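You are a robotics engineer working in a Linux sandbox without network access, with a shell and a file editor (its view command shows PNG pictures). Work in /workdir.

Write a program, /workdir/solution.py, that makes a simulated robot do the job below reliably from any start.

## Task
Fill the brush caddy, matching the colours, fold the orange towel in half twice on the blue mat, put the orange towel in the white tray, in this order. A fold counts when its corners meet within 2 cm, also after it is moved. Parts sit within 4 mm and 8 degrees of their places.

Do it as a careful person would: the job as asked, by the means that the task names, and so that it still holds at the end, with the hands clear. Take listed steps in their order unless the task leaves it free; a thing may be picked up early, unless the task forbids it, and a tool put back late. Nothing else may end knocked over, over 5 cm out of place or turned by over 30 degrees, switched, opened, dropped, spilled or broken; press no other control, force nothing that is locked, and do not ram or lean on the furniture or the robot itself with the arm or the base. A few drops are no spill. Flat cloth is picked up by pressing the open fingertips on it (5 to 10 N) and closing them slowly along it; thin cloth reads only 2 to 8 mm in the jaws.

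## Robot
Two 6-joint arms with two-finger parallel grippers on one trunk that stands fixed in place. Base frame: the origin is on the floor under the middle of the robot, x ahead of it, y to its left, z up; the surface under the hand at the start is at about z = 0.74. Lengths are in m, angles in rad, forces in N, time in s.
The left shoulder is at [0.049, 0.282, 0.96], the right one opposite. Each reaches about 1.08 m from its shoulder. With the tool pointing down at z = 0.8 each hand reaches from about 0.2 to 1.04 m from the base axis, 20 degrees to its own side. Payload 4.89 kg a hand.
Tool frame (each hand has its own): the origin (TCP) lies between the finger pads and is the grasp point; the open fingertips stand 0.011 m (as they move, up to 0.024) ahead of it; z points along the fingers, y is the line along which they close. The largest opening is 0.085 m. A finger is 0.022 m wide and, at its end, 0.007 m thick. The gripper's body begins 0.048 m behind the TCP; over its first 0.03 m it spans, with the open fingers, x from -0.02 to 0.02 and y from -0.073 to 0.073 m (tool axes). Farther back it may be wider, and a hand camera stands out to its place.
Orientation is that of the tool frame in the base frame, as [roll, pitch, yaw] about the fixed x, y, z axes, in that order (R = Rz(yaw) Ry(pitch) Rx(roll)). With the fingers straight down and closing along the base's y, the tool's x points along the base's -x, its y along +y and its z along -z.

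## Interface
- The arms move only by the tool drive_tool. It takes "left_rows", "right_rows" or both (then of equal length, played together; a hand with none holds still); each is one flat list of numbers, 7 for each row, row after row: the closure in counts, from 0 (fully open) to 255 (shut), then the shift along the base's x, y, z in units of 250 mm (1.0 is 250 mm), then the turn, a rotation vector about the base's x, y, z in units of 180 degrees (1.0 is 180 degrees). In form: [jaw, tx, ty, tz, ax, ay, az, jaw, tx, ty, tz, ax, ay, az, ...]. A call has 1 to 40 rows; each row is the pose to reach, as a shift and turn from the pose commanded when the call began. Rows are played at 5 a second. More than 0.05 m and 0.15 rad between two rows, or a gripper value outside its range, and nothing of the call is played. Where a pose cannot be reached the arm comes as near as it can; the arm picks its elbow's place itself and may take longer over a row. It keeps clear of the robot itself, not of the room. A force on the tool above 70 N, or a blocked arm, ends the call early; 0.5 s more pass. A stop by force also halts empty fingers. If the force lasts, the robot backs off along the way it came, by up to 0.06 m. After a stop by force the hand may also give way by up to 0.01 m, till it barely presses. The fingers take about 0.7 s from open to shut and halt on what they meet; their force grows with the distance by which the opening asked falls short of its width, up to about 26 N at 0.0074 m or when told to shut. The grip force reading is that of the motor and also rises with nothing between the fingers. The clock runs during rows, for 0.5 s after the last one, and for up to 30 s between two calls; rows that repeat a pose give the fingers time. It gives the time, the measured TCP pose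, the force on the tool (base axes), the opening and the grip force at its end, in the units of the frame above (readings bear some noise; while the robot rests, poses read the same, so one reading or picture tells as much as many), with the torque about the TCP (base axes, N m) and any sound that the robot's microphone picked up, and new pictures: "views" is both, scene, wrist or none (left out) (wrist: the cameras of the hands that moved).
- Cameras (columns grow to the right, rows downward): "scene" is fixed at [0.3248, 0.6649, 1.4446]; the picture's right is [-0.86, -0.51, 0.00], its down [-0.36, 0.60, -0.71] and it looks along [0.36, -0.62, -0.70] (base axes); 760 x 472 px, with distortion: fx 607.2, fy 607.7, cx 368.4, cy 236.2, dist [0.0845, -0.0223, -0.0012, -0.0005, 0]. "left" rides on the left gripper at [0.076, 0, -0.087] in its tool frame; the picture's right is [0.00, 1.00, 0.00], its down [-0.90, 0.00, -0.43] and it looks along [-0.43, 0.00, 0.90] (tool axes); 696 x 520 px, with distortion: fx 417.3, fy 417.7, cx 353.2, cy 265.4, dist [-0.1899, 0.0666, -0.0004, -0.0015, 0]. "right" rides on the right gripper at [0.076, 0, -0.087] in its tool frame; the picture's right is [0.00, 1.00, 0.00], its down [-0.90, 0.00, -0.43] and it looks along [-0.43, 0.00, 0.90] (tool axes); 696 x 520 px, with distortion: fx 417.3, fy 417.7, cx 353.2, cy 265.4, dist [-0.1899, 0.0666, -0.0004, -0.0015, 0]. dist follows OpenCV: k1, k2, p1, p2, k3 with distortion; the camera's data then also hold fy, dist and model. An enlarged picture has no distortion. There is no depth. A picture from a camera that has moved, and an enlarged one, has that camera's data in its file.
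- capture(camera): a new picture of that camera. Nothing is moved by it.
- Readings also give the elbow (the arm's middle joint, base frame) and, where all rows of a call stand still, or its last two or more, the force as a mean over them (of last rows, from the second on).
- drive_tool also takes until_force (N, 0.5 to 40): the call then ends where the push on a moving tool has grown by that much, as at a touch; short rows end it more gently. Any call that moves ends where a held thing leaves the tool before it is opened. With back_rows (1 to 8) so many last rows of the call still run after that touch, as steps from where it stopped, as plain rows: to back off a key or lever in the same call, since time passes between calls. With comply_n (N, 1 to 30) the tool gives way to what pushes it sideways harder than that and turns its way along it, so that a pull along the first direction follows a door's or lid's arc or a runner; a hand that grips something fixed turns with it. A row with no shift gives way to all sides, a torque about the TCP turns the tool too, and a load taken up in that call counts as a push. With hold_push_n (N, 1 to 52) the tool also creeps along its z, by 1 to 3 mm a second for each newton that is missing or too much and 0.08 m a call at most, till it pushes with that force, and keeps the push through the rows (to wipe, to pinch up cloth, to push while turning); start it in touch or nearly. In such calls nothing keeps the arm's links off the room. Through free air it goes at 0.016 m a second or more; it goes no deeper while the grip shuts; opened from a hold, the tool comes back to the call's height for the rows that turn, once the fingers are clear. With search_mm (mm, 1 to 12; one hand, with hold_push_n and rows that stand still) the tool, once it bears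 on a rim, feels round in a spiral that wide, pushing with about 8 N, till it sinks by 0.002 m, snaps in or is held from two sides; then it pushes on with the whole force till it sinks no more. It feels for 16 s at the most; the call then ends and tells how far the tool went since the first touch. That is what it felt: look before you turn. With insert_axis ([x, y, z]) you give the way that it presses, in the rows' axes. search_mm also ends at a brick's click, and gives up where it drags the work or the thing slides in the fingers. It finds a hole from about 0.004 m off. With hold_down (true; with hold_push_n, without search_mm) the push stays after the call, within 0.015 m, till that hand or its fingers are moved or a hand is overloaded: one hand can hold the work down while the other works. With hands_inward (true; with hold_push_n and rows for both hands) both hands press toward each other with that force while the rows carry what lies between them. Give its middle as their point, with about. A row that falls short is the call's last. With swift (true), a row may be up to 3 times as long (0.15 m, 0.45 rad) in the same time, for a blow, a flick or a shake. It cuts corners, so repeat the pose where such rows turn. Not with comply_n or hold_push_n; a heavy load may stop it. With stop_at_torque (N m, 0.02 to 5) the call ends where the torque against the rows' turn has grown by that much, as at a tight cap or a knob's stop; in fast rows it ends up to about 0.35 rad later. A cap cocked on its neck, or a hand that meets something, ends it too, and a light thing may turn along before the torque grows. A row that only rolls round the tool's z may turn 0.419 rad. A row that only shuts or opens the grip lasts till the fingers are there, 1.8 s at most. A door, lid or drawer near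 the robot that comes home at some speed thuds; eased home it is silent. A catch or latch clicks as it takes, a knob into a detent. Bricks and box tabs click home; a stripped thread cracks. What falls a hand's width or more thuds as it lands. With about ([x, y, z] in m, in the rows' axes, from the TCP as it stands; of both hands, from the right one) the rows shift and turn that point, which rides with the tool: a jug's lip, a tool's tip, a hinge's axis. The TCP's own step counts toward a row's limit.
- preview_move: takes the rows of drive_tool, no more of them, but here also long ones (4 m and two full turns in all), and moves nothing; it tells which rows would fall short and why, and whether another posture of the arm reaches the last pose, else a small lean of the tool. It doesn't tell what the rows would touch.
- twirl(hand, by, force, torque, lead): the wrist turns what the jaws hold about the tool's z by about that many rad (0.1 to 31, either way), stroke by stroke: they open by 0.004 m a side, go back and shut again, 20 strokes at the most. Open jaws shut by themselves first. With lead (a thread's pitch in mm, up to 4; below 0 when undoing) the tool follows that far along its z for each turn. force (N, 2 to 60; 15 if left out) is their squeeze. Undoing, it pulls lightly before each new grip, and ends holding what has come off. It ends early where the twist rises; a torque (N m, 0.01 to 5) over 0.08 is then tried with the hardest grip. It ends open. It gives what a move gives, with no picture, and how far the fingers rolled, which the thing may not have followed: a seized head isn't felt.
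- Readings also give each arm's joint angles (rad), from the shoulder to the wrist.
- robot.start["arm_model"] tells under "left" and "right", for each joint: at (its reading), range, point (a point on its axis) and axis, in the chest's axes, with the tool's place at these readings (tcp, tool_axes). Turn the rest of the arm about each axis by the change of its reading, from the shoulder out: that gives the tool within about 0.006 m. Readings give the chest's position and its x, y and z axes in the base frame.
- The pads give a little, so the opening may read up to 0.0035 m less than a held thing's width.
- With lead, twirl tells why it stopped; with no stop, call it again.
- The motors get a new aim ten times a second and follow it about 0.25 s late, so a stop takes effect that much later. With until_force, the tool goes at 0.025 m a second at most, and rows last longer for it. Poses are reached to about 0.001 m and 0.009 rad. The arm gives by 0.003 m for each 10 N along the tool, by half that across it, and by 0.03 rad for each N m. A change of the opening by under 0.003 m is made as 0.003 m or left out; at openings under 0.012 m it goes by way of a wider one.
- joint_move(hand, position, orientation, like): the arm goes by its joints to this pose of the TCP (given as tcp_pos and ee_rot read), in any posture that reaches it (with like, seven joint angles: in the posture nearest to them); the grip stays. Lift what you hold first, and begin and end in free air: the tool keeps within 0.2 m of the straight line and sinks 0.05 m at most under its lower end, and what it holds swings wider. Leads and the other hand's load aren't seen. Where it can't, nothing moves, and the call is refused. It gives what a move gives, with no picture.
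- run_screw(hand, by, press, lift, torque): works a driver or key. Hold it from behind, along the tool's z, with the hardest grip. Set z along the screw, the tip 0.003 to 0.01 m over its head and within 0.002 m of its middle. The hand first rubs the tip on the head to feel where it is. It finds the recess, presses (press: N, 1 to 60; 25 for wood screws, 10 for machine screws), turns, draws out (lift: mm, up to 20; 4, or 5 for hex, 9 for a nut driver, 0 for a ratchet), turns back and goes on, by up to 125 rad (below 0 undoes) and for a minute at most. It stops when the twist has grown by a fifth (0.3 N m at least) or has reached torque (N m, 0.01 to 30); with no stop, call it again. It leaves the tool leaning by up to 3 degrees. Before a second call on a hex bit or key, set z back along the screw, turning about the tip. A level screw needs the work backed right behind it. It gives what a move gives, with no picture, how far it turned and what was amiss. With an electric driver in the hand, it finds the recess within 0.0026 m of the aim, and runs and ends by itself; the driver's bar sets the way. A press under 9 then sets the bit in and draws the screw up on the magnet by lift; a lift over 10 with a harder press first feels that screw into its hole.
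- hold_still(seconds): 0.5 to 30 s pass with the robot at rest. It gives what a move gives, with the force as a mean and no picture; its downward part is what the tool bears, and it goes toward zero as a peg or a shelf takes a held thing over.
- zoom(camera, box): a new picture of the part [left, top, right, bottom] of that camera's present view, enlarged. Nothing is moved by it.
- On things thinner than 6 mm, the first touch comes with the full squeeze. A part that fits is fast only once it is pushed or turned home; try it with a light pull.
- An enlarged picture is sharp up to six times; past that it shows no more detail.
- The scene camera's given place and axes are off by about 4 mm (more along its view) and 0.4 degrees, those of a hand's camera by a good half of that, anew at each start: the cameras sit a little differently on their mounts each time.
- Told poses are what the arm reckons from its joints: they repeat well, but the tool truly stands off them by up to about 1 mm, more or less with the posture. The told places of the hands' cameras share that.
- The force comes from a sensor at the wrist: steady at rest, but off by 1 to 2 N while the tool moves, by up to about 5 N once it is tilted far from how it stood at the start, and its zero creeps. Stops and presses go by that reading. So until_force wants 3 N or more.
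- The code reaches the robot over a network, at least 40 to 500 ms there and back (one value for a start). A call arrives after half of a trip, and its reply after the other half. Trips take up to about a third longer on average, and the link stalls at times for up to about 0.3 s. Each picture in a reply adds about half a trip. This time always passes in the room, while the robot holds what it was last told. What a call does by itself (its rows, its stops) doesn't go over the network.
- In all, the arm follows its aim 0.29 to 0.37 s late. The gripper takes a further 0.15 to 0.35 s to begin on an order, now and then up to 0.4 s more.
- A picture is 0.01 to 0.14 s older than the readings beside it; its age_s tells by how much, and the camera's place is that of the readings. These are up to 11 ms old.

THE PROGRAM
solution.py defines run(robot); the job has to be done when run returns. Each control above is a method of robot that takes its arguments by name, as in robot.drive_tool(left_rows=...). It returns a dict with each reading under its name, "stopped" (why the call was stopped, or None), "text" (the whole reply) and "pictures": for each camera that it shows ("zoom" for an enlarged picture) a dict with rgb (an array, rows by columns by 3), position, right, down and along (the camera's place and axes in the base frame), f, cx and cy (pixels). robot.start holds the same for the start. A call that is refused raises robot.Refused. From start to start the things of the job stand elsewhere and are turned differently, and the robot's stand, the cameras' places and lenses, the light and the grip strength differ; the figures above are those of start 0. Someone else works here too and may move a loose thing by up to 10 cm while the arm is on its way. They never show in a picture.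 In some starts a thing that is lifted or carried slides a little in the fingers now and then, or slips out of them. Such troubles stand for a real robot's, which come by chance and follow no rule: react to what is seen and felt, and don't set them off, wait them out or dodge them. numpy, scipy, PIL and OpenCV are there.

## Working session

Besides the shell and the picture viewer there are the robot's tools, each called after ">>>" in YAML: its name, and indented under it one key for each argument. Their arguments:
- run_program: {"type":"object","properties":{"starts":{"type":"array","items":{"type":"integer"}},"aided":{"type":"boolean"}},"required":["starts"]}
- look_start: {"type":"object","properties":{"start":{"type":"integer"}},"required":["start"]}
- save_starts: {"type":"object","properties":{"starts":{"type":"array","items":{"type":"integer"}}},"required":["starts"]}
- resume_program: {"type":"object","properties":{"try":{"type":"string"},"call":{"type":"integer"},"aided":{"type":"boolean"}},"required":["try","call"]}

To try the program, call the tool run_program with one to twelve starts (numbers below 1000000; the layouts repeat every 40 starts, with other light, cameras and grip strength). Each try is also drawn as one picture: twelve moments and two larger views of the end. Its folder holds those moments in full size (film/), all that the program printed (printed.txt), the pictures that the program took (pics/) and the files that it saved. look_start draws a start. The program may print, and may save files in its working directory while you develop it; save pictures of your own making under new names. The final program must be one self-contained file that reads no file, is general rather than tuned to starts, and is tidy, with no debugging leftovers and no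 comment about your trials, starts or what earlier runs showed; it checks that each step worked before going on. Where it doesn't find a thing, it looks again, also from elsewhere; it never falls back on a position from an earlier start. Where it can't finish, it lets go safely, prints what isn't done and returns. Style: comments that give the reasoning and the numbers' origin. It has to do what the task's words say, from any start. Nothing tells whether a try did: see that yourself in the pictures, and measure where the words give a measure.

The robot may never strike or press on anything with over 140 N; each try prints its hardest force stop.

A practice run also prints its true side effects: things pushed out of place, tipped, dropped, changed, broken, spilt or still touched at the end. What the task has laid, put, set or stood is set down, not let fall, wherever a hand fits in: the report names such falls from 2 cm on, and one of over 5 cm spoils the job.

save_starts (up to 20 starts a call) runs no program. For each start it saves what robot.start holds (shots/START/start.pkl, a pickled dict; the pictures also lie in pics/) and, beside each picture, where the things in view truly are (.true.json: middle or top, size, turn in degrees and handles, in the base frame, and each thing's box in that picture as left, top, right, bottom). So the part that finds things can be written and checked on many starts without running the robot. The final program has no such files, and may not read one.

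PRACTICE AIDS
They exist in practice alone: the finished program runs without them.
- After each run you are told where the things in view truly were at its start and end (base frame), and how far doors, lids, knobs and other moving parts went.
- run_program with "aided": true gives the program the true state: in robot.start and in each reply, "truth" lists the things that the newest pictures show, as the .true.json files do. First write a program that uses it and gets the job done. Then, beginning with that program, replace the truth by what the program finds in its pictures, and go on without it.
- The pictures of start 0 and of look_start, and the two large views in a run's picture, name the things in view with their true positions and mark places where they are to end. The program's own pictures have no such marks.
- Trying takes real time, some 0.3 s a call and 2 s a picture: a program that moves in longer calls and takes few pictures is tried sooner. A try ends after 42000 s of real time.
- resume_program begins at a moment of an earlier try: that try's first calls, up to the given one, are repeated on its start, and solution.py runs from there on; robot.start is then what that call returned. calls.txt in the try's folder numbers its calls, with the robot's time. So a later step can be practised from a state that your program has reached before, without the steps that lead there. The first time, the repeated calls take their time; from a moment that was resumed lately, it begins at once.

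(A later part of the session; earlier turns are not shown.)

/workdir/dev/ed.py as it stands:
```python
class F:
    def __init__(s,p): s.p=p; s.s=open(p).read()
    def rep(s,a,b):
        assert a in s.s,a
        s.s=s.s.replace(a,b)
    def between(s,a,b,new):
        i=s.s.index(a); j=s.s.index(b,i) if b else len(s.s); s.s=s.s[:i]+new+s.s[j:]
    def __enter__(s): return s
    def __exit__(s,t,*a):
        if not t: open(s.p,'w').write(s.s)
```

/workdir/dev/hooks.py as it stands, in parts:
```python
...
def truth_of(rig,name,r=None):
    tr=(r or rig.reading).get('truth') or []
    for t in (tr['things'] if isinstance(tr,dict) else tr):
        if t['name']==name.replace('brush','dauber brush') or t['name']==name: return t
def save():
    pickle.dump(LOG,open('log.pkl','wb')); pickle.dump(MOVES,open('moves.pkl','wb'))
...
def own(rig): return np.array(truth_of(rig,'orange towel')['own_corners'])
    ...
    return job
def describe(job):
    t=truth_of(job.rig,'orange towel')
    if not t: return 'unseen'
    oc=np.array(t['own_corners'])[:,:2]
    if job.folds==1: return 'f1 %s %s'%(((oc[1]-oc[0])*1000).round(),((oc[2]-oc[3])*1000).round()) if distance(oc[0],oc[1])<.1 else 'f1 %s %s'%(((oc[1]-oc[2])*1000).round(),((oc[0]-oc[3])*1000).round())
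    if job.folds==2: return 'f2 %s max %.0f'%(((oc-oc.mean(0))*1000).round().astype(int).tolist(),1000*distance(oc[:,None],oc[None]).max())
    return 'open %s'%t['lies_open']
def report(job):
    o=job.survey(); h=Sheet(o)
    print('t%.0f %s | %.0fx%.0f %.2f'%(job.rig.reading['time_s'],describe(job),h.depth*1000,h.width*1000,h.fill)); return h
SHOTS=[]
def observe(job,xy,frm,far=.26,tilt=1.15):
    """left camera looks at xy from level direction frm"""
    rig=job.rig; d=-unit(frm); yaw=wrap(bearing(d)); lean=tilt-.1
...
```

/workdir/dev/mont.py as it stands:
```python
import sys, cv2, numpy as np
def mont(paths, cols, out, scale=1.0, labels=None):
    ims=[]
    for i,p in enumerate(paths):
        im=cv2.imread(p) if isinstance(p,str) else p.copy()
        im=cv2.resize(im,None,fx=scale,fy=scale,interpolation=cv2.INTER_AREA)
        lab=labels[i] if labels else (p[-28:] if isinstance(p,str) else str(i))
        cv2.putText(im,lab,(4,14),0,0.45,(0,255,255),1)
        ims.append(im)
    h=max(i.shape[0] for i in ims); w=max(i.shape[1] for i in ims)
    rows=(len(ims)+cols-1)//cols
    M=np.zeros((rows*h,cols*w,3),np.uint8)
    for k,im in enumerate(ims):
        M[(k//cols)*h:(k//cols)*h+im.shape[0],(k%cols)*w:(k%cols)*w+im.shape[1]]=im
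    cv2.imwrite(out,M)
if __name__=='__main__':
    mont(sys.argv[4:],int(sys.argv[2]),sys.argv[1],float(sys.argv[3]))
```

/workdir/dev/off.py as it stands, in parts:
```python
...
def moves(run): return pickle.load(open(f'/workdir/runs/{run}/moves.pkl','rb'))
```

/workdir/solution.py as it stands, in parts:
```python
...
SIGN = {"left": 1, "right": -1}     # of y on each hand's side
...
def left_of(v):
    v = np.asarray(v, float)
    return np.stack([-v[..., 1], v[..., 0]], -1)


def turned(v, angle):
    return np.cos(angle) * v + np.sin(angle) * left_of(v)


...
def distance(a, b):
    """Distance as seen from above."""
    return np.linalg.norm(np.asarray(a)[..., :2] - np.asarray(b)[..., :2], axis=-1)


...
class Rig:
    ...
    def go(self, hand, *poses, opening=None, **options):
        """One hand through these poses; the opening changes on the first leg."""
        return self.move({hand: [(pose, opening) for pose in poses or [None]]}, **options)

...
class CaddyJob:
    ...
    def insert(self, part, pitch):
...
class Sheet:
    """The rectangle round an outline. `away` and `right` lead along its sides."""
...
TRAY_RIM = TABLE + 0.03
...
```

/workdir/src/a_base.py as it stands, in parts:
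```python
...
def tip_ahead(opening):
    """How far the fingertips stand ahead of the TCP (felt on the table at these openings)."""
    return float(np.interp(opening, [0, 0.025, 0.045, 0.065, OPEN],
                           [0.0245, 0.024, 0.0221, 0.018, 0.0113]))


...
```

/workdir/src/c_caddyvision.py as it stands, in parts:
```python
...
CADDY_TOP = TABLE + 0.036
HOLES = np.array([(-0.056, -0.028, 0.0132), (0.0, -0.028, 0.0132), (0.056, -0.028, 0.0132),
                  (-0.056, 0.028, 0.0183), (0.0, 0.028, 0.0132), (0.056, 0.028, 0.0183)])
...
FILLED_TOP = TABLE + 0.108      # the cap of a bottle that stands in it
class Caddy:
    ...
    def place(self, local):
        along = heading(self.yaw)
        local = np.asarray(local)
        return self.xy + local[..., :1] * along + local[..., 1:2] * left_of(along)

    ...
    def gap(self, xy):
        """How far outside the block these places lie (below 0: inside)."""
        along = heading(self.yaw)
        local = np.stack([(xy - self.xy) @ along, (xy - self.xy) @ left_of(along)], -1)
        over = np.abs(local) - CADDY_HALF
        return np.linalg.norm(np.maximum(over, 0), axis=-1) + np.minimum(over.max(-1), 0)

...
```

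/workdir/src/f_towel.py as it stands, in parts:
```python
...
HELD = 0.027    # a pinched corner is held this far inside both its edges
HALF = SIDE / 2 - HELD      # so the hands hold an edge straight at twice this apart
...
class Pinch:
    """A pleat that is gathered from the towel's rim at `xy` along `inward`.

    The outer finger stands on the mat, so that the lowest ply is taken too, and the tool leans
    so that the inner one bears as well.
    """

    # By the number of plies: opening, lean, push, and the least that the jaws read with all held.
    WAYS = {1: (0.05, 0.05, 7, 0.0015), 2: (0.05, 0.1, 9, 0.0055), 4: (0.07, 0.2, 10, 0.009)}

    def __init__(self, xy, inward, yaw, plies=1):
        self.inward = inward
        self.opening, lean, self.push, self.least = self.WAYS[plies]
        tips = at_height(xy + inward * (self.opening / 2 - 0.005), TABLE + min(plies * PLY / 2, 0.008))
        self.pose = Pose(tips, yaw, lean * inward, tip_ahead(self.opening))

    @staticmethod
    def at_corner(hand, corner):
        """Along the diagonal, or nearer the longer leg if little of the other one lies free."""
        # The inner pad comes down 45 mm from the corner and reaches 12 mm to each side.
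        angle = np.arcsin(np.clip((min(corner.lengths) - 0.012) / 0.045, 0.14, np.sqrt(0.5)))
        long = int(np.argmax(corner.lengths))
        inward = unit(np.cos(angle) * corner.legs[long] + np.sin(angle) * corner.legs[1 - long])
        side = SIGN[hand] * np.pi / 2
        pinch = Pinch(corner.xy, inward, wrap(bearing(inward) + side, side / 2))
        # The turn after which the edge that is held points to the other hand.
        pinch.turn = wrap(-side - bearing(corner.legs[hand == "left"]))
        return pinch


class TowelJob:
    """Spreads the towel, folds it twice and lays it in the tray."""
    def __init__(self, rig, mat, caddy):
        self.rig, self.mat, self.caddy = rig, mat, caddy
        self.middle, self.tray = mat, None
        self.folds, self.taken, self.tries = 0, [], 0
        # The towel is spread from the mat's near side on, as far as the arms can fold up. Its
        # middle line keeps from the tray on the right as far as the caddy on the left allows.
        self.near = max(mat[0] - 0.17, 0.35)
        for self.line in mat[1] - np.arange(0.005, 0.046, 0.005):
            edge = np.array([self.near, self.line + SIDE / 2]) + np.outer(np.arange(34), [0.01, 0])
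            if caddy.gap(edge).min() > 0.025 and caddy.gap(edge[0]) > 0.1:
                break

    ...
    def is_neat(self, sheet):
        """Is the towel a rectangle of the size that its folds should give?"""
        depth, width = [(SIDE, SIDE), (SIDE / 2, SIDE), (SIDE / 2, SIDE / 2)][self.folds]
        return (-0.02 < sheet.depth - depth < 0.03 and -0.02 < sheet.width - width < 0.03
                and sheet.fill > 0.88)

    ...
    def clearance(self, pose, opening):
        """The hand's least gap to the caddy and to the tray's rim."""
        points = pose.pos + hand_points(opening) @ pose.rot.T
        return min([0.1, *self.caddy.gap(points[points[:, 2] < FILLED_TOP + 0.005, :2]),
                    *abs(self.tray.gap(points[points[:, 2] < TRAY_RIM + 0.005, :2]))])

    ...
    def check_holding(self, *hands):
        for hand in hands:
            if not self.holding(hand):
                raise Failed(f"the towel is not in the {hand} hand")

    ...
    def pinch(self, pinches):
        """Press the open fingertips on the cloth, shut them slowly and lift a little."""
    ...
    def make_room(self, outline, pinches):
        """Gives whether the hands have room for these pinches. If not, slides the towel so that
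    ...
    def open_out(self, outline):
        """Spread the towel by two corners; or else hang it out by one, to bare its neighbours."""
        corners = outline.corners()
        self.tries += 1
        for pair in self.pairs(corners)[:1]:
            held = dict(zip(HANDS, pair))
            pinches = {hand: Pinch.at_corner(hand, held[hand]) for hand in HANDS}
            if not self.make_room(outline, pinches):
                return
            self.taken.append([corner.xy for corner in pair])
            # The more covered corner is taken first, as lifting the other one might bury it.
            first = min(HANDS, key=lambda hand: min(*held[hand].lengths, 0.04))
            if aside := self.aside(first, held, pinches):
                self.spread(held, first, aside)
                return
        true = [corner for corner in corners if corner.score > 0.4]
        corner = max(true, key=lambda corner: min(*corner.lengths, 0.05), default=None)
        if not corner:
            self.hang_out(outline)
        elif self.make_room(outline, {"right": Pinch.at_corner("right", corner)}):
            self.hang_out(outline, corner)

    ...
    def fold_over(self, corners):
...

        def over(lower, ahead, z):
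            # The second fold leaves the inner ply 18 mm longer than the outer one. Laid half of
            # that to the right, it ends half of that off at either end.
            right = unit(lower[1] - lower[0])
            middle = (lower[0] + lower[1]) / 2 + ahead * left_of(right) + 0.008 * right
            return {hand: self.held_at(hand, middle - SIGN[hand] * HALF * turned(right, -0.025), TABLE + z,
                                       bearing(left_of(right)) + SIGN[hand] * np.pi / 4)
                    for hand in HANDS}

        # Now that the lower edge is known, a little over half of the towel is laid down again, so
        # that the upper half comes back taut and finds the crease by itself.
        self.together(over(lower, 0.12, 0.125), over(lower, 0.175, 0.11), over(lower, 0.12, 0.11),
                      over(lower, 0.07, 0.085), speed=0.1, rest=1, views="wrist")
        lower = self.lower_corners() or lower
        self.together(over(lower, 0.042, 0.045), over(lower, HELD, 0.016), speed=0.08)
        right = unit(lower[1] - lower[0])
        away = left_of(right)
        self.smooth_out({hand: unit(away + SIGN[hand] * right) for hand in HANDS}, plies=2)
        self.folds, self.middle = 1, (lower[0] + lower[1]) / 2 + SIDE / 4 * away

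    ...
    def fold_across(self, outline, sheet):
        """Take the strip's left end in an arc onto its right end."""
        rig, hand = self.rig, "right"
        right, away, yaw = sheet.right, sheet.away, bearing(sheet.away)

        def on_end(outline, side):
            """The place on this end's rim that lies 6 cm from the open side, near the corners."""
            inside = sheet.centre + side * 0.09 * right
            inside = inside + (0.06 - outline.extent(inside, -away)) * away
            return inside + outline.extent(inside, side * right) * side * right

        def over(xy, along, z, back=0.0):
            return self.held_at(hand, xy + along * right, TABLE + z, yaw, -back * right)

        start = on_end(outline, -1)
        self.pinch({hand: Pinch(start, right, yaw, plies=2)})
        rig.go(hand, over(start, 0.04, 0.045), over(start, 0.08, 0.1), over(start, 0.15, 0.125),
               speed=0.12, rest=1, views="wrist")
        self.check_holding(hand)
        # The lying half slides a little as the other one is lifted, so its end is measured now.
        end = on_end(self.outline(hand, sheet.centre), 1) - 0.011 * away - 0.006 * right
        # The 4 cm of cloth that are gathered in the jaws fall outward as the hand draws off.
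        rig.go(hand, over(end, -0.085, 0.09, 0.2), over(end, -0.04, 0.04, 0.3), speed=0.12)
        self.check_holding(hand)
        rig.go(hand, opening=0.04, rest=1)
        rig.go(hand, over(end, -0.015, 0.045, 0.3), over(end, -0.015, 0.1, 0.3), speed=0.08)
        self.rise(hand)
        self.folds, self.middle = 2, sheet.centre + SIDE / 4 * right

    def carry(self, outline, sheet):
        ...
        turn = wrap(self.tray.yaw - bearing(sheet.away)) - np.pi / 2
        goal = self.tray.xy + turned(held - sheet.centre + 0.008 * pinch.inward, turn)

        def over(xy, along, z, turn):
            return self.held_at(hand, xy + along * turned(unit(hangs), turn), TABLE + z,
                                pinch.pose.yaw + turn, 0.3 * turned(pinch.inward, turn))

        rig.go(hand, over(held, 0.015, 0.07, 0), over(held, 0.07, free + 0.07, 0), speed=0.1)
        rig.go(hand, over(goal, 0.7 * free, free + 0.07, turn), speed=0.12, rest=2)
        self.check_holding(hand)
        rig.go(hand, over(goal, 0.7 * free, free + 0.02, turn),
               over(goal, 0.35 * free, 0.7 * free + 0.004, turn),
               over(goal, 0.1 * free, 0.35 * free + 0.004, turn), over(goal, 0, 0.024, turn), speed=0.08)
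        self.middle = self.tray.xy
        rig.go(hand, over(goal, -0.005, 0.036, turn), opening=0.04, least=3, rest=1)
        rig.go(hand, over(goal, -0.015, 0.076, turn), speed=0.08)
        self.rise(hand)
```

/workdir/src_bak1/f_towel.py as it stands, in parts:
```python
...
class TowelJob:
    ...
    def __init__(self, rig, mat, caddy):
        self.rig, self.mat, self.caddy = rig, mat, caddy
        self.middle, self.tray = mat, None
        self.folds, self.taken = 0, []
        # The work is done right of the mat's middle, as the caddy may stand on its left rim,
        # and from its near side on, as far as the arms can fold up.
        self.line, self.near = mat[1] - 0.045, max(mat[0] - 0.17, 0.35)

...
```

```bash
cd /workdir && sed -n 262,292p src/f_towel.py; grep -n "def gap" -B12 -A14 src/c_caddyvision.py | sed -n 1,60p; cat dev/off.py | head -42; ls shots | wc -l
```

```text
        self.rig.go("right", tips(TABLE + 0.13), tips(TABLE + 0.07), opening=opening, rest=1)
        self.rig.go("right", tips(TABLE + 0.002), speed=0.015, until_force=force)
        return self.rig.pose("right").point(tip_ahead(opening))[2]

    def make_room(self, outline, pinches):
        """Gives whether the hands have room for these pinches. If not, slides the towel so that
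        they will: pressed in its middle it moves as a whole, as the mat is smooth."""
        def room(shift):
            return min(self.room(hand, pinch, shift) for hand, pinch in pinches.items())

        def free(shift):
            rim = outline.xy[::10] + shift
            return min(self.caddy.gap(rim).min(), self.tray.gap(rim).min(),
                       MAT_HALF + 0.03 - np.abs(rim - self.mat).max())

        if room((0, 0)) > 0.008:
            return True
        shifts = Grid(self.mat - outline.middle, 0.135, 0.015).xy.reshape(-1, 2)
        shift = max(shifts, key=lambda shift: min(room(shift), 0.025) + 2 * min(free(shift), 0.01)
                    - 0.02 * np.linalg.norm(shift))
        if room(shift) < 0.01 or self.tray.gap(outline.middle) < 0.02:
            self.hang_out(outline)
            return False
        z = self.press_on(outline.middle, 0.07, 3)
        self.rig.go("right", self.rig.reaching("right", at_height(outline.middle + shift, z), 0.0,
                                               ahead=tip_ahead(0.07)), speed=0.05, rest=1)
        self.rise("right")
        self.middle = outline.middle + shift
        return False

    def let_go(self):
15-
16-    def __init__(self, xy, yaw, colours=None):
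17-        self.xy, self.yaw, self.colours = np.array(xy), float(yaw), colours
18-
19-    def place(self, local):
20-        along = heading(self.yaw)
21-        local = np.asarray(local)
22-        return self.xy + local[..., :1] * along + local[..., 1:2] * left_of(along)
23-
24-    def hole(self, colour):
25-        return self.place(HOLES[self.colours.index(colour), :2])
26-
27:    def gap(self, xy):
28-        """How far outside the block these places lie (below 0: inside)."""
29-        along = heading(self.yaw)
30-        local = np.stack([(xy - self.xy) @ along, (xy - self.xy) @ left_of(along)], -1)
31-        over = np.abs(local) - CADDY_HALF
32-        return np.linalg.norm(np.maximum(over, 0), axis=-1) + np.minimum(over.max(-1), 0)
33-
34-    def hull(self, top=FILLED_TOP):
35-        corners = self.place(CADDY_HALF * np.array([(1, 1), (1, -1), (-1, 1), (-1, -1)]))
36-        return at_height(corners[:, None], [TABLE, top]).reshape(-1, 3)
37-
38-    def circles(self, widen):
39-        """Points and outward normals of a circle round each hole, `widen` off its edge."""
40-        out = heading(np.linspace(0, 2 * np.pi, 36, endpoint=False))
41-        xy = self.place(HOLES[:, :2])[:, None] + (HOLES[:, 2, None, None] + widen) * out
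import sys,glob,pickle,json,time
sys.path.insert(0,'/workdir/dev')
from geo import truth,start
from mont import mont
import os
for f in sorted(glob.glob('/workdir/src/*.py')): exec(compile(open(f).read(),f,'exec'))
np.set_printoptions(precision=4,suppress=True,linewidth=200)
def mkview(reply,h,cast=None,shift=np.zeros(3)):
    p=reply['pictures'][h]
    tool=Pose.of(reply[h+'_tcp_pos'],Rotation.from_euler('xyz',reply[h+'_ee_rot']).as_matrix(),0)
    return View(p,tool,reply[h+'_grip_width'],white_balance(p['rgb']) if cast is None else cast,shift)
def bgr(v,g=1.): return (np.clip(v.rgb[...,::-1]/255,0,1)**g*255).astype(np.uint8).copy()
def calview(reply,h,cast=None):
    v=mkview(reply,h,cast); sh,sure=camera_shift(v); v=mkview(reply,h,cast,sh); v.sh=sh; v.sure=sure; return v
def tname(p): return p.name.replace('brush','dauber brush')
def load(run):
    out=[]
    for tag,h,r,cast,sh in pickle.load(open(f'/workdir/runs/{run}/log.pkl','rb')):
        v=mkview(r,h,cast,sh); v.tag=tag; v.hand=h; v.r=r
        tr=r.get('truth') or []; v.T={t['name']:t for t in (tr['things'] if isinstance(tr,dict) else tr)}; out.append(v)
    return out
def shade(v,g=.8):
    im=bgr(v,g); im[v.free<.5]=im[v.free<.5]//2+np.array([40,0,40],np.uint8); return im
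def top(v,c,half,res,z=TABLE+.005,g=.8):
    G=Grid(np.array(c),half,res); uv=v.project(at_height(G.xy,z)).astype('f4')
    return cv2.remap(bgr(v,g),uv[...,0],uv[...,1],cv2.INTER_CUBIC),G
def gpx(G,xy): return tuple(map(int,((np.array(xy[:2])-G.xy[0,0])/G.step)[::-1].round()))
def annot(v,c=None,half=.18,res=.001,cands=True):
    T=v.T.get('orange towel'); c=T['centre'] if c is None else c
    im,G=top(v,c,half,res)
    if T:
        for i,p in enumerate(T['own_corners']):
            p=np.array(p); q=v.origin+(p-v.origin)*(v.origin[2]-.745)/(v.origin[2]-p[2])
            cv2.putText(im,str(i),gpx(G,q),0,.5,(255,255,255)); cv2.circle(im,gpx(G,q),2,(255,255,255),-1)
    if cands:
        try:
            for k in Outline(v,np.array(c[:2])).corners():
                for l,n in zip(k.legs,k.lengths): cv2.line(im,gpx(G,k.xy),gpx(G,k.xy+l*n),(0,255,0) if k.score>.2 else (0,0,255),1)
                cv2.putText(im,'%.2f'%k.score,gpx(G,k.xy-unit(k.legs[0]+k.legs[1])*.02+[0,-.012]),0,.4,(0,255,255))
        except Failed: pass
    return im
def moves(run): return pickle.load(open(f'/workdir/runs/{run}/moves.pkl','rb'))
40
```

```bash
cd /workdir && sed -n 1,14p src/c_caddyvision.py; grep -n "^PARTS\|^TOP_RADIUS\|^class Part" -A8 src/c_caddyvision.py | sed -n 1,50p; grep -n "def find_mat" -B4 -A18 src/*.py; cat dev/tail1.py | head -30
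```

```text
# ---------------------------------------------------------------- seeing the caddy and its parts

# The caddy, measured in pictures from above: a wooden block with two rows of three holes.
# Each hole has a coloured ring 6 mm wide. Listed: place along and across, and radius.
CADDY_HALF = np.array([0.085, 0.0575])
CADDY_TOP = TABLE + 0.036
HOLES = np.array([(-0.056, -0.028, 0.0132), (0.0, -0.028, 0.0132), (0.056, -0.028, 0.0132),
                  (-0.056, 0.028, 0.0183), (0.0, 0.028, 0.0132), (0.056, 0.028, 0.0183)])
RING = 0.006
FILLED_TOP = TABLE + 0.108      # the cap of a bottle that stands in it


class Caddy:
    """Where the caddy stands, and which hole has which colour."""
116:class Part:
117-    """A brush or bottle: a coloured cylinder, with bristles or a cap from `body` up to `height`."""
118-
119-    def __init__(self, colour, kind):
120-        self.colour, self.name = colour, f"{colour} {kind}"
121-        # Measured in side views. A bottle's lowest 10 mm are clear, so its colour begins higher.
122-        # It is gripped high on the body, so that the fingers stay over its neighbours in the caddy.
123-        sizes = {"brush": (0.012, 0.0, 0.07, 0.088, 0.055),
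124-                 "bottle": (0.0173, 0.01, 0.072, 0.1, 0.06)}
--
135:PARTS = [Part(colour, "brush") for colour in ("red", "green", "yellow", "black")]
136:PARTS += [Part(colour, "bottle") for colour in ("teal", "purple")]
137:TOP_RADIUS = 0.0112     # of the bristles and of the cap alike
138-
139-
140-def sight_lines(view, foot, axis):
141-    """Directions square to a cylinder's axis: away from the camera and sideways; and the slant."""
142-    ray = unit(foot + 0.035 * axis - view.origin)
143-    across = ray - axis * np.sum(ray * axis, -1, keepdims=True)
144-    return unit(across), np.cross(axis, unit(across)), np.linalg.norm(across, axis=-1)
145-
src/c_caddyvision.py-240-
src/c_caddyvision.py-241-MAT_HALF = 0.21     # the mat is square and lies square to the robot
src/c_caddyvision.py-242-
src/c_caddyvision.py-243-
src/c_caddyvision.py:244:def find_mat(views, near, reach):
src/c_caddyvision.py-245-    """The mat's middle: where blue and the towel's orange fill its square. And the score."""
src/c_caddyvision.py-246-    grid = Grid(near, reach + MAT_HALF + 0.04, 0.005)
src/c_caddyvision.py-247-    table = at_height(grid.xy, TABLE)
src/c_caddyvision.py-248-    seen = sum(view.sample((2 * np.maximum(view.colour("blue"), view.colour("orange")) - 1)
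src/c_caddyvision.py-249-                           * view.free, table) for view in views)
src/c_caddyvision.py-250-    inside = np.abs(Grid(np.zeros(2), MAT_HALF + 0.04, grid.step).xy).max(-1) <= MAT_HALF
src/c_caddyvision.py-251-    return grid.best(grid.match(np.clip(seen, -1, 1), 2.0 * inside - 1))
src/c_caddyvision.py-252-
src/c_caddyvision.py-253-
import pickle
LOG=[]
def _wrap():
    ov=Rig.view
    def view(s,h):
        v=ov(s,h); r=s.reading
        if h in (r.get('pictures') or {}):
            import traceback; tag='/'.join(f.name for f in traceback.extract_stack()[-4:-1])
            LOG.append((tag,h,{k:(x if k!='pictures' else {h:x[h]}) for k,x in r.items() if k!='text'},s.cast[h],s.shift[h]))
        return v
    Rig.view=view
_wrap()
def truth_of(rig,name):
    tr=rig.reading.get('truth') or []
    for t in (tr['things'] if isinstance(tr,dict) else tr):
        if t['name']==name.replace('brush','dauber brush') or t['name']==name: return t
_loc=CaddyJob.locate
def loc(s,part,yaw):
    foot,axis=_loc(s,part,yaw); t=truth_of(s.rig,part.name)
    if t: print(part.colour[0]+('' if axis[2] else '(lying)'),'%.1f'%(distance(foot+axis*part.height/2,t['centre'])*1000),end=' ')
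    return foot,axis
CaddyJob.locate=loc
def run(robot):
    rig=Rig(robot)
    mat,sc=find_mat([rig.view(h) for h in HANDS],np.array([.62,-.2]),.35)
    v=rig.look('right',rig.reaching('right',[*(mat+[-.12,-.22]),1.1],0,(-.1,-.1)),opening=OPEN)
    mat2,sc2=find_mat([v],mat,.1)
    try: CaddyJob(rig,mat2).run()
    except Failed as e: print('FAILED',e)
    finally: pickle.dump(LOG,open('log.pkl','wb'))
```

```bash
cd /workdir && python3 - <<'EOF'
import sys; sys.path.insert(0,'dev')
from ed import F
with F('src/c_caddyvision.py') as f:
    f.rep('''    def hull(self, top=FILLED_TOP):''','''    def clearance(self, points):
        """The least level gap between these points and the block with all its holes filled."""
        low, high = (points[points[:, 2] < top + 0.005, :2] for top in (CADDY_TOP, FILLED_TOP))
        to_parts = distance(high[:, None], self.place(HOLES[:, :2])) - HOLES[:, 2]
        return min(self.gap(low).min(initial=0.1), to_parts.min(initial=0.1))

    def hull(self, top=FILLED_TOP):''')
with F('src/f_towel.py') as f:
    f.rep('''        return min([0.1, *self.caddy.gap(points[points[:, 2] < FILLED_TOP + 0.005, :2]),
                    *abs(self.tray.gap(points[points[:, 2] < TRAY_RIM + 0.005, :2]))])''',
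'''        to_rim = abs(self.tray.gap(points[points[:, 2] < TRAY_RIM + 0.005, :2]))
        return min(self.caddy.clearance(points), to_rim.min(initial=0.1))''')
    f.rep("2: (0.05, 0.1, 9, 0.0055)","2: (0.05, 0.1, 9, 0.004)")
    f.rep("def over(lower, ahead, z):","def over(lower, ahead, z, half=HALF):")
    f.rep("ahead * left_of(right) + 0.008 * right","ahead * left_of(right) + 0.009 * right")
    f.rep("middle - SIGN[hand] * HALF * turned(right, -0.025)","middle - SIGN[hand] * half * turned(right, -0.025)")
    f.rep("over(lower, HELD, 0.016), speed=0.08)","over(lower, HELD + 0.002, 0.016, HALF - 0.003), speed=0.08)")
    f.rep('''        self.pinch({hand: Pinch(start, right, yaw, plies=2)})
''','''        pinch = Pinch(start, right, yaw, plies=2)
        if not self.make_room(outline, {hand: pinch}):
            return
        self.pinch({hand: pinch})
''')
    f.rep("- 0.011 * away - 0.006 * right","- 0.003 * away - 0.004 * right")
    f.between("        rig.go(hand, over(goal, 0.7 * free, free + 0.07, turn), speed=0.12, rest=2)","        self.middle = self.tray.xy",
'''        rig.go(hand, over(goal, 0.95 * free, free + 0.07, turn), speed=0.12, rest=2)
        self.check_holding(hand)
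        # It is drawn a little as it lands, since slack in a ply would shift that ply's corner.
        rig.go(hand, *(over(goal, along * free, height * free + 0.004, turn)
                       for along, height in ((0.95, 1), (0.47, 0.7), (0.1, 0.35), (0, 0.1))), speed=0.08)
''')
    f.rep("        self.tries += 1\n","")
    f.rep("self.folds, self.taken, self.tries = 0, [], 0","self.folds, self.taken = 0, []")
EOF
cat > dev/tail5.py <<'EOF'
_sv=TowelJob.survey; N=[0]; LIMIT=12
def sv(s):
    o=_sv(s); h=Sheet(o); N[0]+=1
    d=describe(s)
    print('t%.0f %s'%(s.rig.reading['time_s'],d)+('' if s.folds and s.is_neat(h) else ' %.0fx%.0f %.2f'%(h.depth*1000,h.width*1000,h.fill)),end=' | ')
    if N[0]>LIMIT: raise KeyboardInterrupt
    return o
TowelJob.survey=sv
def nm(s,c):
    oc=own(s.rig); return '%d%s'%(distance(oc,c.xy).argmin(),'' if distance(oc,c.xy).min()<.012 else '?')
_sp=TowelJob.spread
def sp(s,cs,first,aside):
    print('spread',*[nm(s,c) for c in cs.values()],end=' '); return _sp(s,cs,first,aside)
TowelJob.spread=sp
_mr=TowelJob.make_room
def mr(s,o,p):
    m=o.middle; r=_mr(s,o,p)
    if not r: print('slide',(s.middle-m).round(2),end=' ')
    return r
TowelJob.make_room=mr
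_ho=TowelJob.hang_out
def ho(s,o,c=None):
    print('hang',c and nm(s,c),end=' '); return _ho(s,o,c)
TowelJob.hang_out=ho
_run=run
def run(robot):
    try: _run(robot)
    except KeyboardInterrupt: print('limit')
    finally: save()
EOF
python3 - <<'EOF'
import re
s=open('/workdir/dev/hooks.py').read()
a=s.index("def describe(job):"); b=s.index("def report(job):")
s=s[:a]+'''def describe(job):
    t=truth_of(job.rig,'orange towel')
    if not t: return 'unseen'
    oc=np.array(t['own_corners'])[:,:2]; P=lambda v:'(%d,%d)'%tuple((v*1000).round())
    if job.folds==1:
        z=np.array(t['own_corners'])[:,2]; o=np.argsort(-oc[:,1]); L=sorted(o[:2],key=lambda i:z[i]); R=sorted(o[2:],key=lambda i:z[i])
        return 'f1 '+P(oc[L[1]]-oc[L[0]])+P(oc[R[1]]-oc[R[0]])
    if job.folds==2:
        d=oc-oc.mean(0)
        if job.tray.gap(oc.mean(0))<0: d=left_of(d)
        return 'f2 %s max %.0f'%(''.join(map(P,d)),1000*distance(oc[:,None],oc[None]).max())
    return 'open %s'%t['lies_open']
'''+s[b:]
open('/workdir/dev/hooks.py','w').write(s)
EOF
cat src/*.py dev/hooks.py dev/tail5.py > solution.py; python3 -c "import ast;ast.parse(open('solution.py').read())"
```

```text
(no output)
```

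>>> run_program:
  starts: [0,1,2,6,8,9,21,22]
  aided: true

```text
start 0: the program ran to its end; ended at 372 s after 163 calls; force stops 0; side effects: none; picture: runs/045_start0/film.png
truly, at the start (base frame, m): brush caddy middle [0.693, 0.152, 0.758], turned 3.0 degrees; red dauber brush middle [0.499, 0.161, 0.784], turned 125.0 degrees; green dauber brush middle [0.873, 0.312, 0.784], turned -97.0 degrees; yellow dauber brush middle [0.555, 0.241, 0.784], turned -149.0 degrees; black dauber brush middle [0.947, 0.185, 0.784], turned 174.0 degrees; teal bottle middle [0.586, 0.385, 0.79], turned -17.0 degrees; purple bottle middle [0.56, 0.183, 0.79], turned -91.0 degrees; orange towel middle [0.736, -0.112, 0.759], its own corners [[0.68, -0.013, 0.743], [0.654, -0.122, 0.743], [0.731, -0.257, 0.743], [0.727, -0.036, 0.777]], 31% lying open; blue mat top [0.695, -0.08, 0.74], turned 90.0 degrees; tray top [0.655, -0.43, 0.744], turned -90.0 degrees; white tray middle [0.655, -0.43, 0.755], turned -90.0 degrees
truly, at the end (base frame, m): brush caddy middle [0.693, 0.152, 0.758], turned 3.0 degrees; red dauber brush middle [0.638, 0.12, 0.792], turned 116.0 degrees; green dauber brush middle [0.694, 0.124, 0.792], turned -109.0 degrees; yellow dauber brush middle [0.75, 0.127, 0.792], turned -113.0 degrees; black dauber brush middle [0.692, 0.179, 0.792], turned 111.0 degrees; teal bottle middle [0.634, 0.177, 0.798], turned -53.0 degrees; purple bottle middle [0.746, 0.183, 0.798], turned -107.0 degrees; orange towel middle [0.657, -0.427, 0.756], its own corners [[0.587, -0.35, 0.769], [0.573, -0.354, 0.753], [0.586, -0.353, 0.752], [0.59, -0.355, 0.747]], 27% lying open; blue mat top [0.695, -0.08, 0.74], turned 90.0 degrees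; tray top [0.655, -0.43, 0.744], turned -90.0 degrees; white tray middle [0.655, -0.43, 0.755], turned -90.0 degrees
t200 open 0.31 157x243 0.75 | spread 1 2 t255 open 1.0 316x317 0.96 | t290 f1 (0,-13)(1,2) | slide [ 0.   -0.03] t304 f1 (0,-12)(1,2) | t326 f2 (-2,2)(0,-9)(0,4)(0,2) max 13 | slide [0.01 0.05] t340 f2 (-2,2)(1,-9)(1,4)(1,2) max 13 | t372 f2 (-3,3)(1,-11)(0,2)(2,6) max 17 | Done: the caddy is filled and the folded towel lies in the tray.

start 1: the program ran to its end; ended at 387 s after 162 calls; force stops 0; side effects: none; picture: runs/045_start1/film.png
truly, at the start (base frame, m): brush caddy middle [0.715, 0.13, 0.758], turned 111.0 degrees; red dauber brush middle [0.509, 0.184, 0.784], turned -15.0 degrees; green dauber brush middle [0.325, 0.135, 0.784], turned -82.0 degrees; yellow dauber brush middle [0.556, 0.384, 0.784], turned 43.0 degrees; black dauber brush middle [0.373, 0.193, 0.784], turned 173.0 degrees; teal bottle middle [0.44, 0.219, 0.79], turned 159.0 degrees; purple bottle middle [0.484, 0.094, 0.79], turned 143.0 degrees; orange towel middle [0.527, -0.15, 0.759], its own corners [[0.462, -0.06, 0.743], [0.452, -0.179, 0.743], [0.536, -0.297, 0.743], [0.512, -0.062, 0.774]], 29% lying open; blue mat top [0.545, -0.13, 0.74], turned 90.0 degrees; tray top [0.505, -0.48, 0.744], turned -90.0 degrees; white tray middle [0.505, -0.48, 0.755], turned -90.0 degrees
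truly, at the end (base frame, m): brush caddy middle [0.714, 0.131, 0.758], turned 112.0 degrees; red dauber brush middle [0.761, 0.089, 0.792], turned -15.0 degrees; green dauber brush middle [0.741, 0.141, 0.792], turned -22.0 degrees; yellow dauber brush middle [0.72, 0.194, 0.792], turned 5.0 degrees; black dauber brush middle [0.688, 0.121, 0.792], turned -154.0 degrees; teal bottle middle [0.708, 0.069, 0.798], turned 153.0 degrees; purple bottle middle [0.667, 0.172, 0.798], turned 159.0 degrees; orange towel middle [0.5, -0.477, 0.756], its own corners [[0.437, -0.396, 0.77], [0.424, -0.4, 0.756], [0.425, -0.404, 0.751], [0.431, -0.404, 0.747]], 27% lying open; blue mat top [0.545, -0.13, 0.74], turned 90.0 degrees; tray top [0.505, -0.48, 0.744], turned -90.0 degrees; white tray middle [0.505, -0.48, 0.755], turned -90.0 degrees
stopped in row 6 (left hand): the held thing left the tool; the commanded pose is now the measured one; looking again
t244 open 0.29 155x245 0.74 | spread 1 2 t296 open 1.0 317x319 0.97 | t331 f1 (1,-13)(3,2) | t354 f2 (-2,8)(0,-4)(3,-1)(1,-2) max 12 | t387 f2 (-5,8)(-1,-5)(3,-4)(3,2) max 14 | Done: the caddy is filled and the folded towel lies in the tray.

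start 2: the program ran to its end; ended at 366 s after 152 calls; force stops 0; side effects: none; picture: runs/045_start2/film.png
truly, at the start (base frame, m): brush caddy middle [0.85, 0.11, 0.758], turned 132.0 degrees; red dauber brush middle [0.666, 0.119, 0.784], turned -91.0 degrees; green dauber brush middle [0.533, 0.289, 0.784], turned 162.0 degrees; yellow dauber brush middle [0.543, 0.132, 0.784], turned 131.0 degrees; black dauber brush middle [0.443, 0.2, 0.784], turned 166.0 degrees; teal bottle middle [0.531, 0.202, 0.79], turned -93.0 degrees; purple bottle middle [0.426, 0.267, 0.79], turned 43.0 degrees; orange towel middle [0.667, -0.154, 0.759], its own corners [[0.593, -0.078, 0.743], [0.597, -0.195, 0.743], [0.699, -0.299, 0.743], [0.637, -0.066, 0.772]], 29% lying open; blue mat top [0.645, -0.13, 0.74], turned 90.0 degrees; tray top [0.605, -0.48, 0.744], turned -90.0 degrees; white tray middle [0.605, -0.48, 0.755], turned -90.0 degrees
truly, at the end (base frame, m): brush caddy middle [0.846, 0.111, 0.758], turned 131.0 degrees; red dauber brush middle [0.904, 0.086, 0.792], turned -88.0 degrees; green dauber brush middle [0.867, 0.13, 0.792], turned 151.0 degrees; yellow dauber brush middle [0.83, 0.171, 0.792], turned 146.0 degrees; black dauber brush middle [0.824, 0.092, 0.792], turned -124.0 degrees; teal bottle middle [0.862, 0.049, 0.798], turned -70.0 degrees; purple bottle middle [0.788, 0.135, 0.798], turned 61.0 degrees; orange towel middle [0.601, -0.475, 0.755], its own corners [[0.531, -0.4, 0.768], [0.519, -0.399, 0.76], [0.526, -0.4, 0.751], [0.535, -0.403, 0.747]], 26% lying open; blue mat top [0.645, -0.13, 0.74], turned 90.0 degrees; tray top [0.605, -0.48, 0.744], turned -90.0 degrees; white tray middle [0.605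, -0.48, 0.755], turned -90.0 degrees
t224 open 0.29 155x244 0.75 | spread 1 2 t276 open 1.0 320x315 0.97 | t311 f1 (-3,-11)(-1,0) | t333 f2 (1,5)(-2,-9)(-1,3)(1,2) max 13 | t366 f2 (-1,3)(-2,-9)(-1,-2)(3,7) max 16 | Done: the caddy is filled and the folded towel lies in the tray.

start 6: the program ran to its end; ended at 366 s after 152 calls; force stops 0; side effects: none; picture: runs/045_start6/film.png
truly, at the start (base frame, m): brush caddy middle [0.924, 0.107, 0.758], turned -144.0 degrees; red dauber brush middle [0.612, 0.272, 0.784], turned -123.0 degrees; green dauber brush middle [0.622, 0.115, 0.784], turned -123.0 degrees; yellow dauber brush middle [0.767, 0.123, 0.784], turned -166.0 degrees; black dauber brush middle [0.884, 0.328, 0.784], turned 155.0 degrees; teal bottle middle [0.659, 0.383, 0.79], turned 107.0 degrees; purple bottle middle [0.693, 0.215, 0.79], turned 115.0 degrees; orange towel middle [0.725, -0.175, 0.76], its own corners [[0.643, -0.102, 0.743], [0.661, -0.218, 0.743], [0.763, -0.299, 0.743], [0.694, -0.159, 0.789]], 27% lying open; blue mat top [0.745, -0.13, 0.74], turned 90.0 degrees; tray top [0.705, -0.48, 0.744], turned -90.0 degrees; white tray middle [0.705, -0.48, 0.755], turned -90.0 degrees
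truly, at the end (base frame, m): brush caddy middle [0.921, 0.108, 0.758], turned -143.0 degrees; red dauber brush middle [0.949, 0.165, 0.792], turned -125.0 degrees; green dauber brush middle [0.905, 0.131, 0.792], turned -85.0 degrees; yellow dauber brush middle [0.86, 0.097, 0.792], turned -131.0 degrees; black dauber brush middle [0.937, 0.086, 0.792], turned 141.0 degrees; teal bottle middle [0.982, 0.12, 0.798], turned 59.0 degrees; purple bottle middle [0.893, 0.052, 0.798], turned 126.0 degrees; orange towel middle [0.702, -0.479, 0.755], its own corners [[0.637, -0.402, 0.77], [0.624, -0.399, 0.753], [0.635, -0.402, 0.751], [0.642, -0.402, 0.747]], 27% lying open; blue mat top [0.745, -0.13, 0.74], turned 90.0 degrees; tray top [0.705, -0.48, 0.744], turned -90.0 degrees; white tray middle [0.705, -0.48, 0.755], turned -90.0 degrees
t225 open 0.27 150x227 0.79 | spread 1 2 t277 open 0.99 313x318 0.97 | t312 f1 (-5,-13)(1,2) | t333 f2 (1,5)(-1,-8)(1,3)(0,1) max 13 | t366 f2 (1,2)(-2,-11)(1,0)(1,7) max 18 | Done: the caddy is filled and the folded towel lies in the tray.

start 8: the program ran to its end; ended at 399 s after 160 calls; force stops 0; side effects: none; picture: runs/045_start8/film.png
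truly, at the start (base frame, m): brush caddy middle [0.842, 0.166, 0.758], turned 9.0 degrees; red dauber brush middle [0.558, 0.125, 0.784], turned 178.0 degrees; green dauber brush middle [0.533, 0.173, 0.784], turned -22.0 degrees; yellow dauber brush middle [0.435, 0.175, 0.784], turned 3.0 degrees; black dauber brush middle [0.642, 0.204, 0.784], turned -133.0 degrees; teal bottle middle [0.661, 0.116, 0.79], turned 172.0 degrees; purple bottle middle [0.533, 0.289, 0.79], turned 45.0 degrees; orange towel middle [0.668, -0.2, 0.76], its own corners [[0.6, -0.117, 0.743], [0.599, -0.235, 0.743], [0.679, -0.332, 0.743], [0.644, -0.115, 0.772]], 28% lying open; blue mat top [0.645, -0.13, 0.74], turned 90.0 degrees; tray top [0.605, -0.48, 0.744], turned -90.0 degrees; white tray middle [0.605, -0.48, 0.755], turned -90.0 degrees
truly, at the end (base frame, m): brush caddy middle [0.843, 0.165, 0.758], turned 9.0 degrees; red dauber brush middle [0.793, 0.128, 0.792], turned -161.0 degrees; green dauber brush middle [0.848, 0.137, 0.792], turned -9.0 degrees; yellow dauber brush middle [0.904, 0.146, 0.792], turned 24.0 degrees; black dauber brush middle [0.839, 0.192, 0.792], turned 173.0 degrees; teal bottle middle [0.784, 0.184, 0.798], turned 163.0 degrees; purple bottle middle [0.893, 0.202, 0.798], turned 23.0 degrees; orange towel middle [0.601, -0.476, 0.756], its own corners [[0.538, -0.395, 0.769], [0.523, -0.397, 0.756], [0.526, -0.403, 0.751], [0.533, -0.405, 0.747]], 27% lying open; blue mat top [0.645, -0.13, 0.74], turned 90.0 degrees; tray top [0.605, -0.48, 0.744], turned -90.0 degrees; white tray middle [0.605, -0.48, 0.755], turned -90.0 degrees
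t221 open 0.28 153x224 0.78 | slide [-0.    0.02] t237 open 0.3 165x230 0.75 | spread 1 2 t293 open 1.0 316x317 0.98 | t340 f1 (-1,-13)(-1,4) | t364 f2 (-2,8)(-1,-6)(1,0)(3,-3) max 14 | t399 f2 (-5,8)(-3,-7)(3,-4)(5,3) max 15 | Done: the caddy is filled and the folded towel lies in the tray.

start 9: the program ran to its end; ended at 356 s after 153 calls; force stops 0; side effects: none; picture: runs/045_start9/film.png
truly, at the start (base frame, m): brush caddy middle [0.829, 0.18, 0.758], turned -22.0 degrees; red dauber brush middle [0.498, 0.164, 0.784], turned 177.0 degrees; green dauber brush middle [0.616, 0.243, 0.784], turned 167.0 degrees; yellow dauber brush middle [0.64, 0.384, 0.784], turned 26.0 degrees; black dauber brush middle [0.557, 0.163, 0.784], turned -164.0 degrees; teal bottle middle [0.666, 0.141, 0.79], turned 171.0 degrees; purple bottle middle [0.595, 0.447, 0.79], turned 139.0 degrees; orange towel middle [0.75, -0.117, 0.76], its own corners [[0.677, -0.028, 0.744], [0.673, -0.145, 0.743], [0.77, -0.258, 0.743], [0.72, -0.09, 0.79]], 31% lying open; blue mat top [0.695, -0.08, 0.74], turned 90.0 degrees; tray top [0.655, -0.43, 0.744], turned -90.0 degrees; white tray middle [0.655, -0.43, 0.755], turned -90.0 degrees
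truly, at the end (base frame, m): brush caddy middle [0.83, 0.181, 0.758], turned -22.0 degrees; red dauber brush middle [0.768, 0.176, 0.792], turned -172.0 degrees; green dauber brush middle [0.82, 0.154, 0.792], turned 165.0 degrees; yellow dauber brush middle [0.871, 0.133, 0.792], turned 15.0 degrees; black dauber brush middle [0.841, 0.207, 0.792], turned -71.0 degrees; teal bottle middle [0.787, 0.227, 0.798], turned 129.0 degrees; purple bottle middle [0.892, 0.185, 0.798], turned 69.0 degrees; orange towel middle [0.647, -0.43, 0.755], its own corners [[0.587, -0.347, 0.769], [0.574, -0.345, 0.753], [0.581, -0.353, 0.751], [0.589, -0.354, 0.747]], 27% lying open; blue mat top [0.695, -0.08, 0.74], turned 90.0 degrees; tray top [0.655, -0.43, 0.744], turned -90.0 degrees; white tray middle [0.655, -0.43, 0.755], turned -90.0 degrees
t211 open 0.31 159x234 0.80 | spread 1 2 t262 open 0.99 317x317 0.97 | t297 f1 (-4,-14)(2,-3) | t322 f2 (0,6)(-2,-6)(2,-2)(0,2) max 11 | t356 f2 (-3,4)(-5,-9)(3,-2)(4,6) max 17 | Done: the caddy is filled and the folded towel lies in the tray.

start 21: the program ran to its end; ended at 405 s after 181 calls; force stops 0; side effects: none; picture: runs/045_start21/film.png
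truly, at the start (base frame, m): brush caddy middle [0.779, 0.148, 0.758], turned 103.0 degrees; red dauber brush middle [0.706, 0.307, 0.784], turned -38.0 degrees; green dauber brush middle [0.575, 0.182, 0.784], turned 166.0 degrees; yellow dauber brush middle [0.718, 0.404, 0.784], turned -123.0 degrees; black dauber brush middle [0.581, 0.421, 0.784], turned 110.0 degrees; teal bottle middle [0.837, 0.325, 0.79], turned -163.0 degrees; purple bottle middle [0.652, 0.151, 0.79], turned 22.0 degrees; orange towel middle [0.832, -0.15, 0.76], its own corners [[0.763, -0.07, 0.743], [0.765, -0.19, 0.743], [0.846, -0.282, 0.743], [0.805, -0.067, 0.774]], 28% lying open; blue mat top [0.795, -0.08, 0.74], turned 90.0 degrees; tray top [0.755, -0.43, 0.744], turned -90.0 degrees; white tray middle [0.755, -0.43, 0.755], turned -90.0 degrees
truly, at the end (base frame, m): brush caddy middle [0.779, 0.148, 0.758], turned 103.0 degrees; red dauber brush middle [0.819, 0.1, 0.792], turned -51.0 degrees; green dauber brush middle [0.806, 0.154, 0.792], turned 136.0 degrees; yellow dauber brush middle [0.793, 0.208, 0.792], turned -172.0 degrees; black dauber brush middle [0.752, 0.142, 0.792], turned 123.0 degrees; teal bottle middle [0.764, 0.087, 0.798], turned 174.0 degrees; purple bottle middle [0.739, 0.197, 0.798], turned 16.0 degrees; orange towel middle [0.751, -0.425, 0.756], its own corners [[0.684, -0.353, 0.77], [0.673, -0.346, 0.754], [0.682, -0.345, 0.75], [0.689, -0.347, 0.747]], 27% lying open; blue mat top [0.795, -0.08, 0.74], turned 90.0 degrees; tray top [0.755, -0.43, 0.744], turned -90.0 degrees; white tray middle [0.755, -0.43, 0.755], turned -90.0 degrees
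stopped in row 5 (left hand): the held thing left the tool; the commanded pose is now the measured one; looking again
t229 open 0.28 152x224 0.78 | slide [-0.03  0.03] t244 open 0.3 168x228 0.74 | spread 1 2 t296 open 0.98 317x316 0.97 | t333 f1 (-8,-11)(0,3) | slide [-0.04 -0.01] t352 f1 (-8,-10)(0,3) | t373 f2 (7,7)(0,-9)(-3,2)(-3,-1) max 17 | t405 f2 (5,2)(-2,-9)(-3,0)(-1,7) max 16 | Done: the caddy is filled and the folded towel lies in the tray.

start 22: the program ran to its end; ended at 435 s after 181 calls; force stops 0; side effects: none; picture: runs/045_start22/film.png
truly, at the start (base frame, m): brush caddy middle [0.839, 0.147, 0.758], turned 55.0 degrees; red dauber brush middle [0.586, 0.222, 0.784], turned -59.0 degrees; green dauber brush middle [0.6, 0.275, 0.784], turned -179.0 degrees; yellow dauber brush middle [0.777, 0.288, 0.784], turned -39.0 degrees; black dauber brush middle [0.52, 0.282, 0.784], turned 22.0 degrees; teal bottle middle [0.717, 0.325, 0.79], turned 38.0 degrees; purple bottle middle [0.652, 0.43, 0.79], turned -142.0 degrees; orange towel middle [0.659, -0.094, 0.759], its own corners [[0.612, 0.005, 0.743], [0.579, -0.113, 0.743], [0.637, -0.237, 0.743], [0.663, -0.001, 0.761]], 29% lying open; blue mat top [0.695, -0.08, 0.74], turned 90.0 degrees; tray top [0.655, -0.43, 0.744], turned -90.0 degrees; white tray middle [0.655, -0.43, 0.755], turned -90.0 degrees
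truly, at the end (base frame, m): brush caddy middle [0.834, 0.15, 0.758], turned 54.0 degrees; red dauber brush middle [0.824, 0.088, 0.792], turned 11.0 degrees; green dauber brush middle [0.857, 0.133, 0.792], turned -133.0 degrees; yellow dauber brush middle [0.89, 0.18, 0.792], turned 3.0 degrees; black dauber brush middle [0.811, 0.166, 0.792], turned 8.0 degrees; teal bottle middle [0.778, 0.121, 0.798], turned 52.0 degrees; purple bottle middle [0.844, 0.212, 0.798], turned -135.0 degrees; orange towel middle [0.653, -0.429, 0.755], its own corners [[0.59, -0.35, 0.769], [0.577, -0.347, 0.753], [0.585, -0.35, 0.75], [0.598, -0.352, 0.747]], 27% lying open; blue mat top [0.695, -0.08, 0.74], turned 90.0 degrees; tray top [0.655, -0.43, 0.744], turned -90.0 degrees; white tray middle [0.655, -0.43, 0.755], turned -90.0 degrees
t227 open 0.29 157x238 0.75 | spread 1 2 t285 open 0.82 303x312 0.85 | spread 1 2 t338 open 0.99 316x320 0.97 | t381 f1 (-5,-11)(0,-1) | t403 f2 (0,5)(0,-8)(0,0)(0,2) max 13 | t435 f2 (0,3)(-3,-10)(0,-2)(2,11) max 22 | Done: the caddy is filled and the folded towel lies in the tray.
```

```bash
cd /workdir && cp -r src src_bak2 && cat > dev/s27.py <<'EOF'
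exec(open('/workdir/dev/off.py').read())
np.set_printoptions(precision=0,suppress=True)
# per run: fold_across: corners 0,1 rel. tips after pinch / before release, tips rel. corner 3
for run in sorted(glob.glob('runs/'+sys.argv[1]+'*')):
    rows=[]
    for tag,goal,r in moves(run[5:]):
        tr=r.get('truth') or []; T={t['name']:t for t in (tr['things'] if isinstance(tr,dict) else tr)}
        if 'orange towel' in T and 'fold_across' in tag and 'make_room' not in tag and 'mr/' not in tag:
            h='right'; rot=Rotation.from_euler('xyz',r[h+'_ee_rot']).as_matrix(); tip=np.array(r[h+'_tcp_pos'])+rot[:,2]*tip_ahead(r[h+'_grip_width'])
            rows.append((tag,tip,r[h+'_grip_width'],np.array(T['orange towel']['own_corners'])))
    I=lambda v:(v*1000).round().astype(int)
    k=[i for i,x in enumerate(rows) if 'pinch' in x[0]][-1]
    a=rows[k]; b=rows[k+2]; c=rows[-1]
    print(run[9:],'w%.1f'%(a[2]*1e3),*I(a[3][:2]-a[1]),'| w%.1f'%(b[2]*1e3),*I(b[3][:2]-b[1]),'tip-3',I(b[1]-b[3][3]),'| 0-3',I(c[3][0]-c[3][3])[:2],'3moved',I(c[3][3]-b[3][3])[:2])
EOF
python3 dev/s27.py 045
```

```text
start0 w7.6 [-46  24  14] [-51  15  33] | w7.3 [-45  22  16] [-53   4  28] tip-3 [56 43 36] | 0-3 [-2  0] 3moved [-1  0]
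start1 w7.9 [-47  32   6] [-50  15  34] | w7.9 [-49  26  16] [-51  -2  34] tip-3 [58 39 35] | 0-3 [-3 10] 3moved [0 0]
start2 w8.8 [-42  31   6] [-49  27  20] | w8.8 [-46  24  14] [-51  16  27] tip-3 [57 39 35] | 0-3 [0 3] 3moved [0 0]
start21 w8.3 [-39  26   2] [-45  28  22] | w8.3 [-41  20   9] [-49   9  33] tip-3 [57 44 36] | 0-3 [10  8] 3moved [0 0]
start22 w8.0 [-43  30   8] [-52  25  18] | w7.7 [-49  20  13] [-53  14  24] tip-3 [58 41 36] | 0-3 [0 3] 3moved [0 0]
start6 w7.1 [-40  30   2] [-49  26  15] | w6.8 [-47  22  11] [-52  15  22] tip-3 [57 42 37] | 0-3 [1 4] 3moved [0 0]
start8 w7.7 [-43  34   5] [-48  29  24] | w7.3 [-48  28   9] [-51  10  31] tip-3 [58 42 36] | 0-3 [-5 11] 3moved [0 0]
start9 w7.1 [-43  28   2] [-55  13  29] | w7.1 [-49  19   8] [-60 -16  23] tip-3 [58 37 38] | 0-3 [0 4] 3moved [0 0]
```

```bash
cd /workdir && python3 - <<'EOF'
import sys; sys.path.insert(0,'dev')
from ed import F
with F('src/f_towel.py') as f:
    f.rep("ahead * left_of(right) + 0.009 * right","ahead * left_of(right) + 0.008 * right")
    f.rep("over(lower, HELD + 0.002, 0.016, HALF - 0.003), speed=0.08)","over(lower, HELD + 0.003, 0.016, HALF - 0.006), speed=0.08)")
    f.rep("- 0.003 * away - 0.004 * right","- 0.002 * away - 0.009 * right")
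EOF
cat src/*.py dev/hooks.py dev/tail5.py > solution.py
```

```text
(no output)
```

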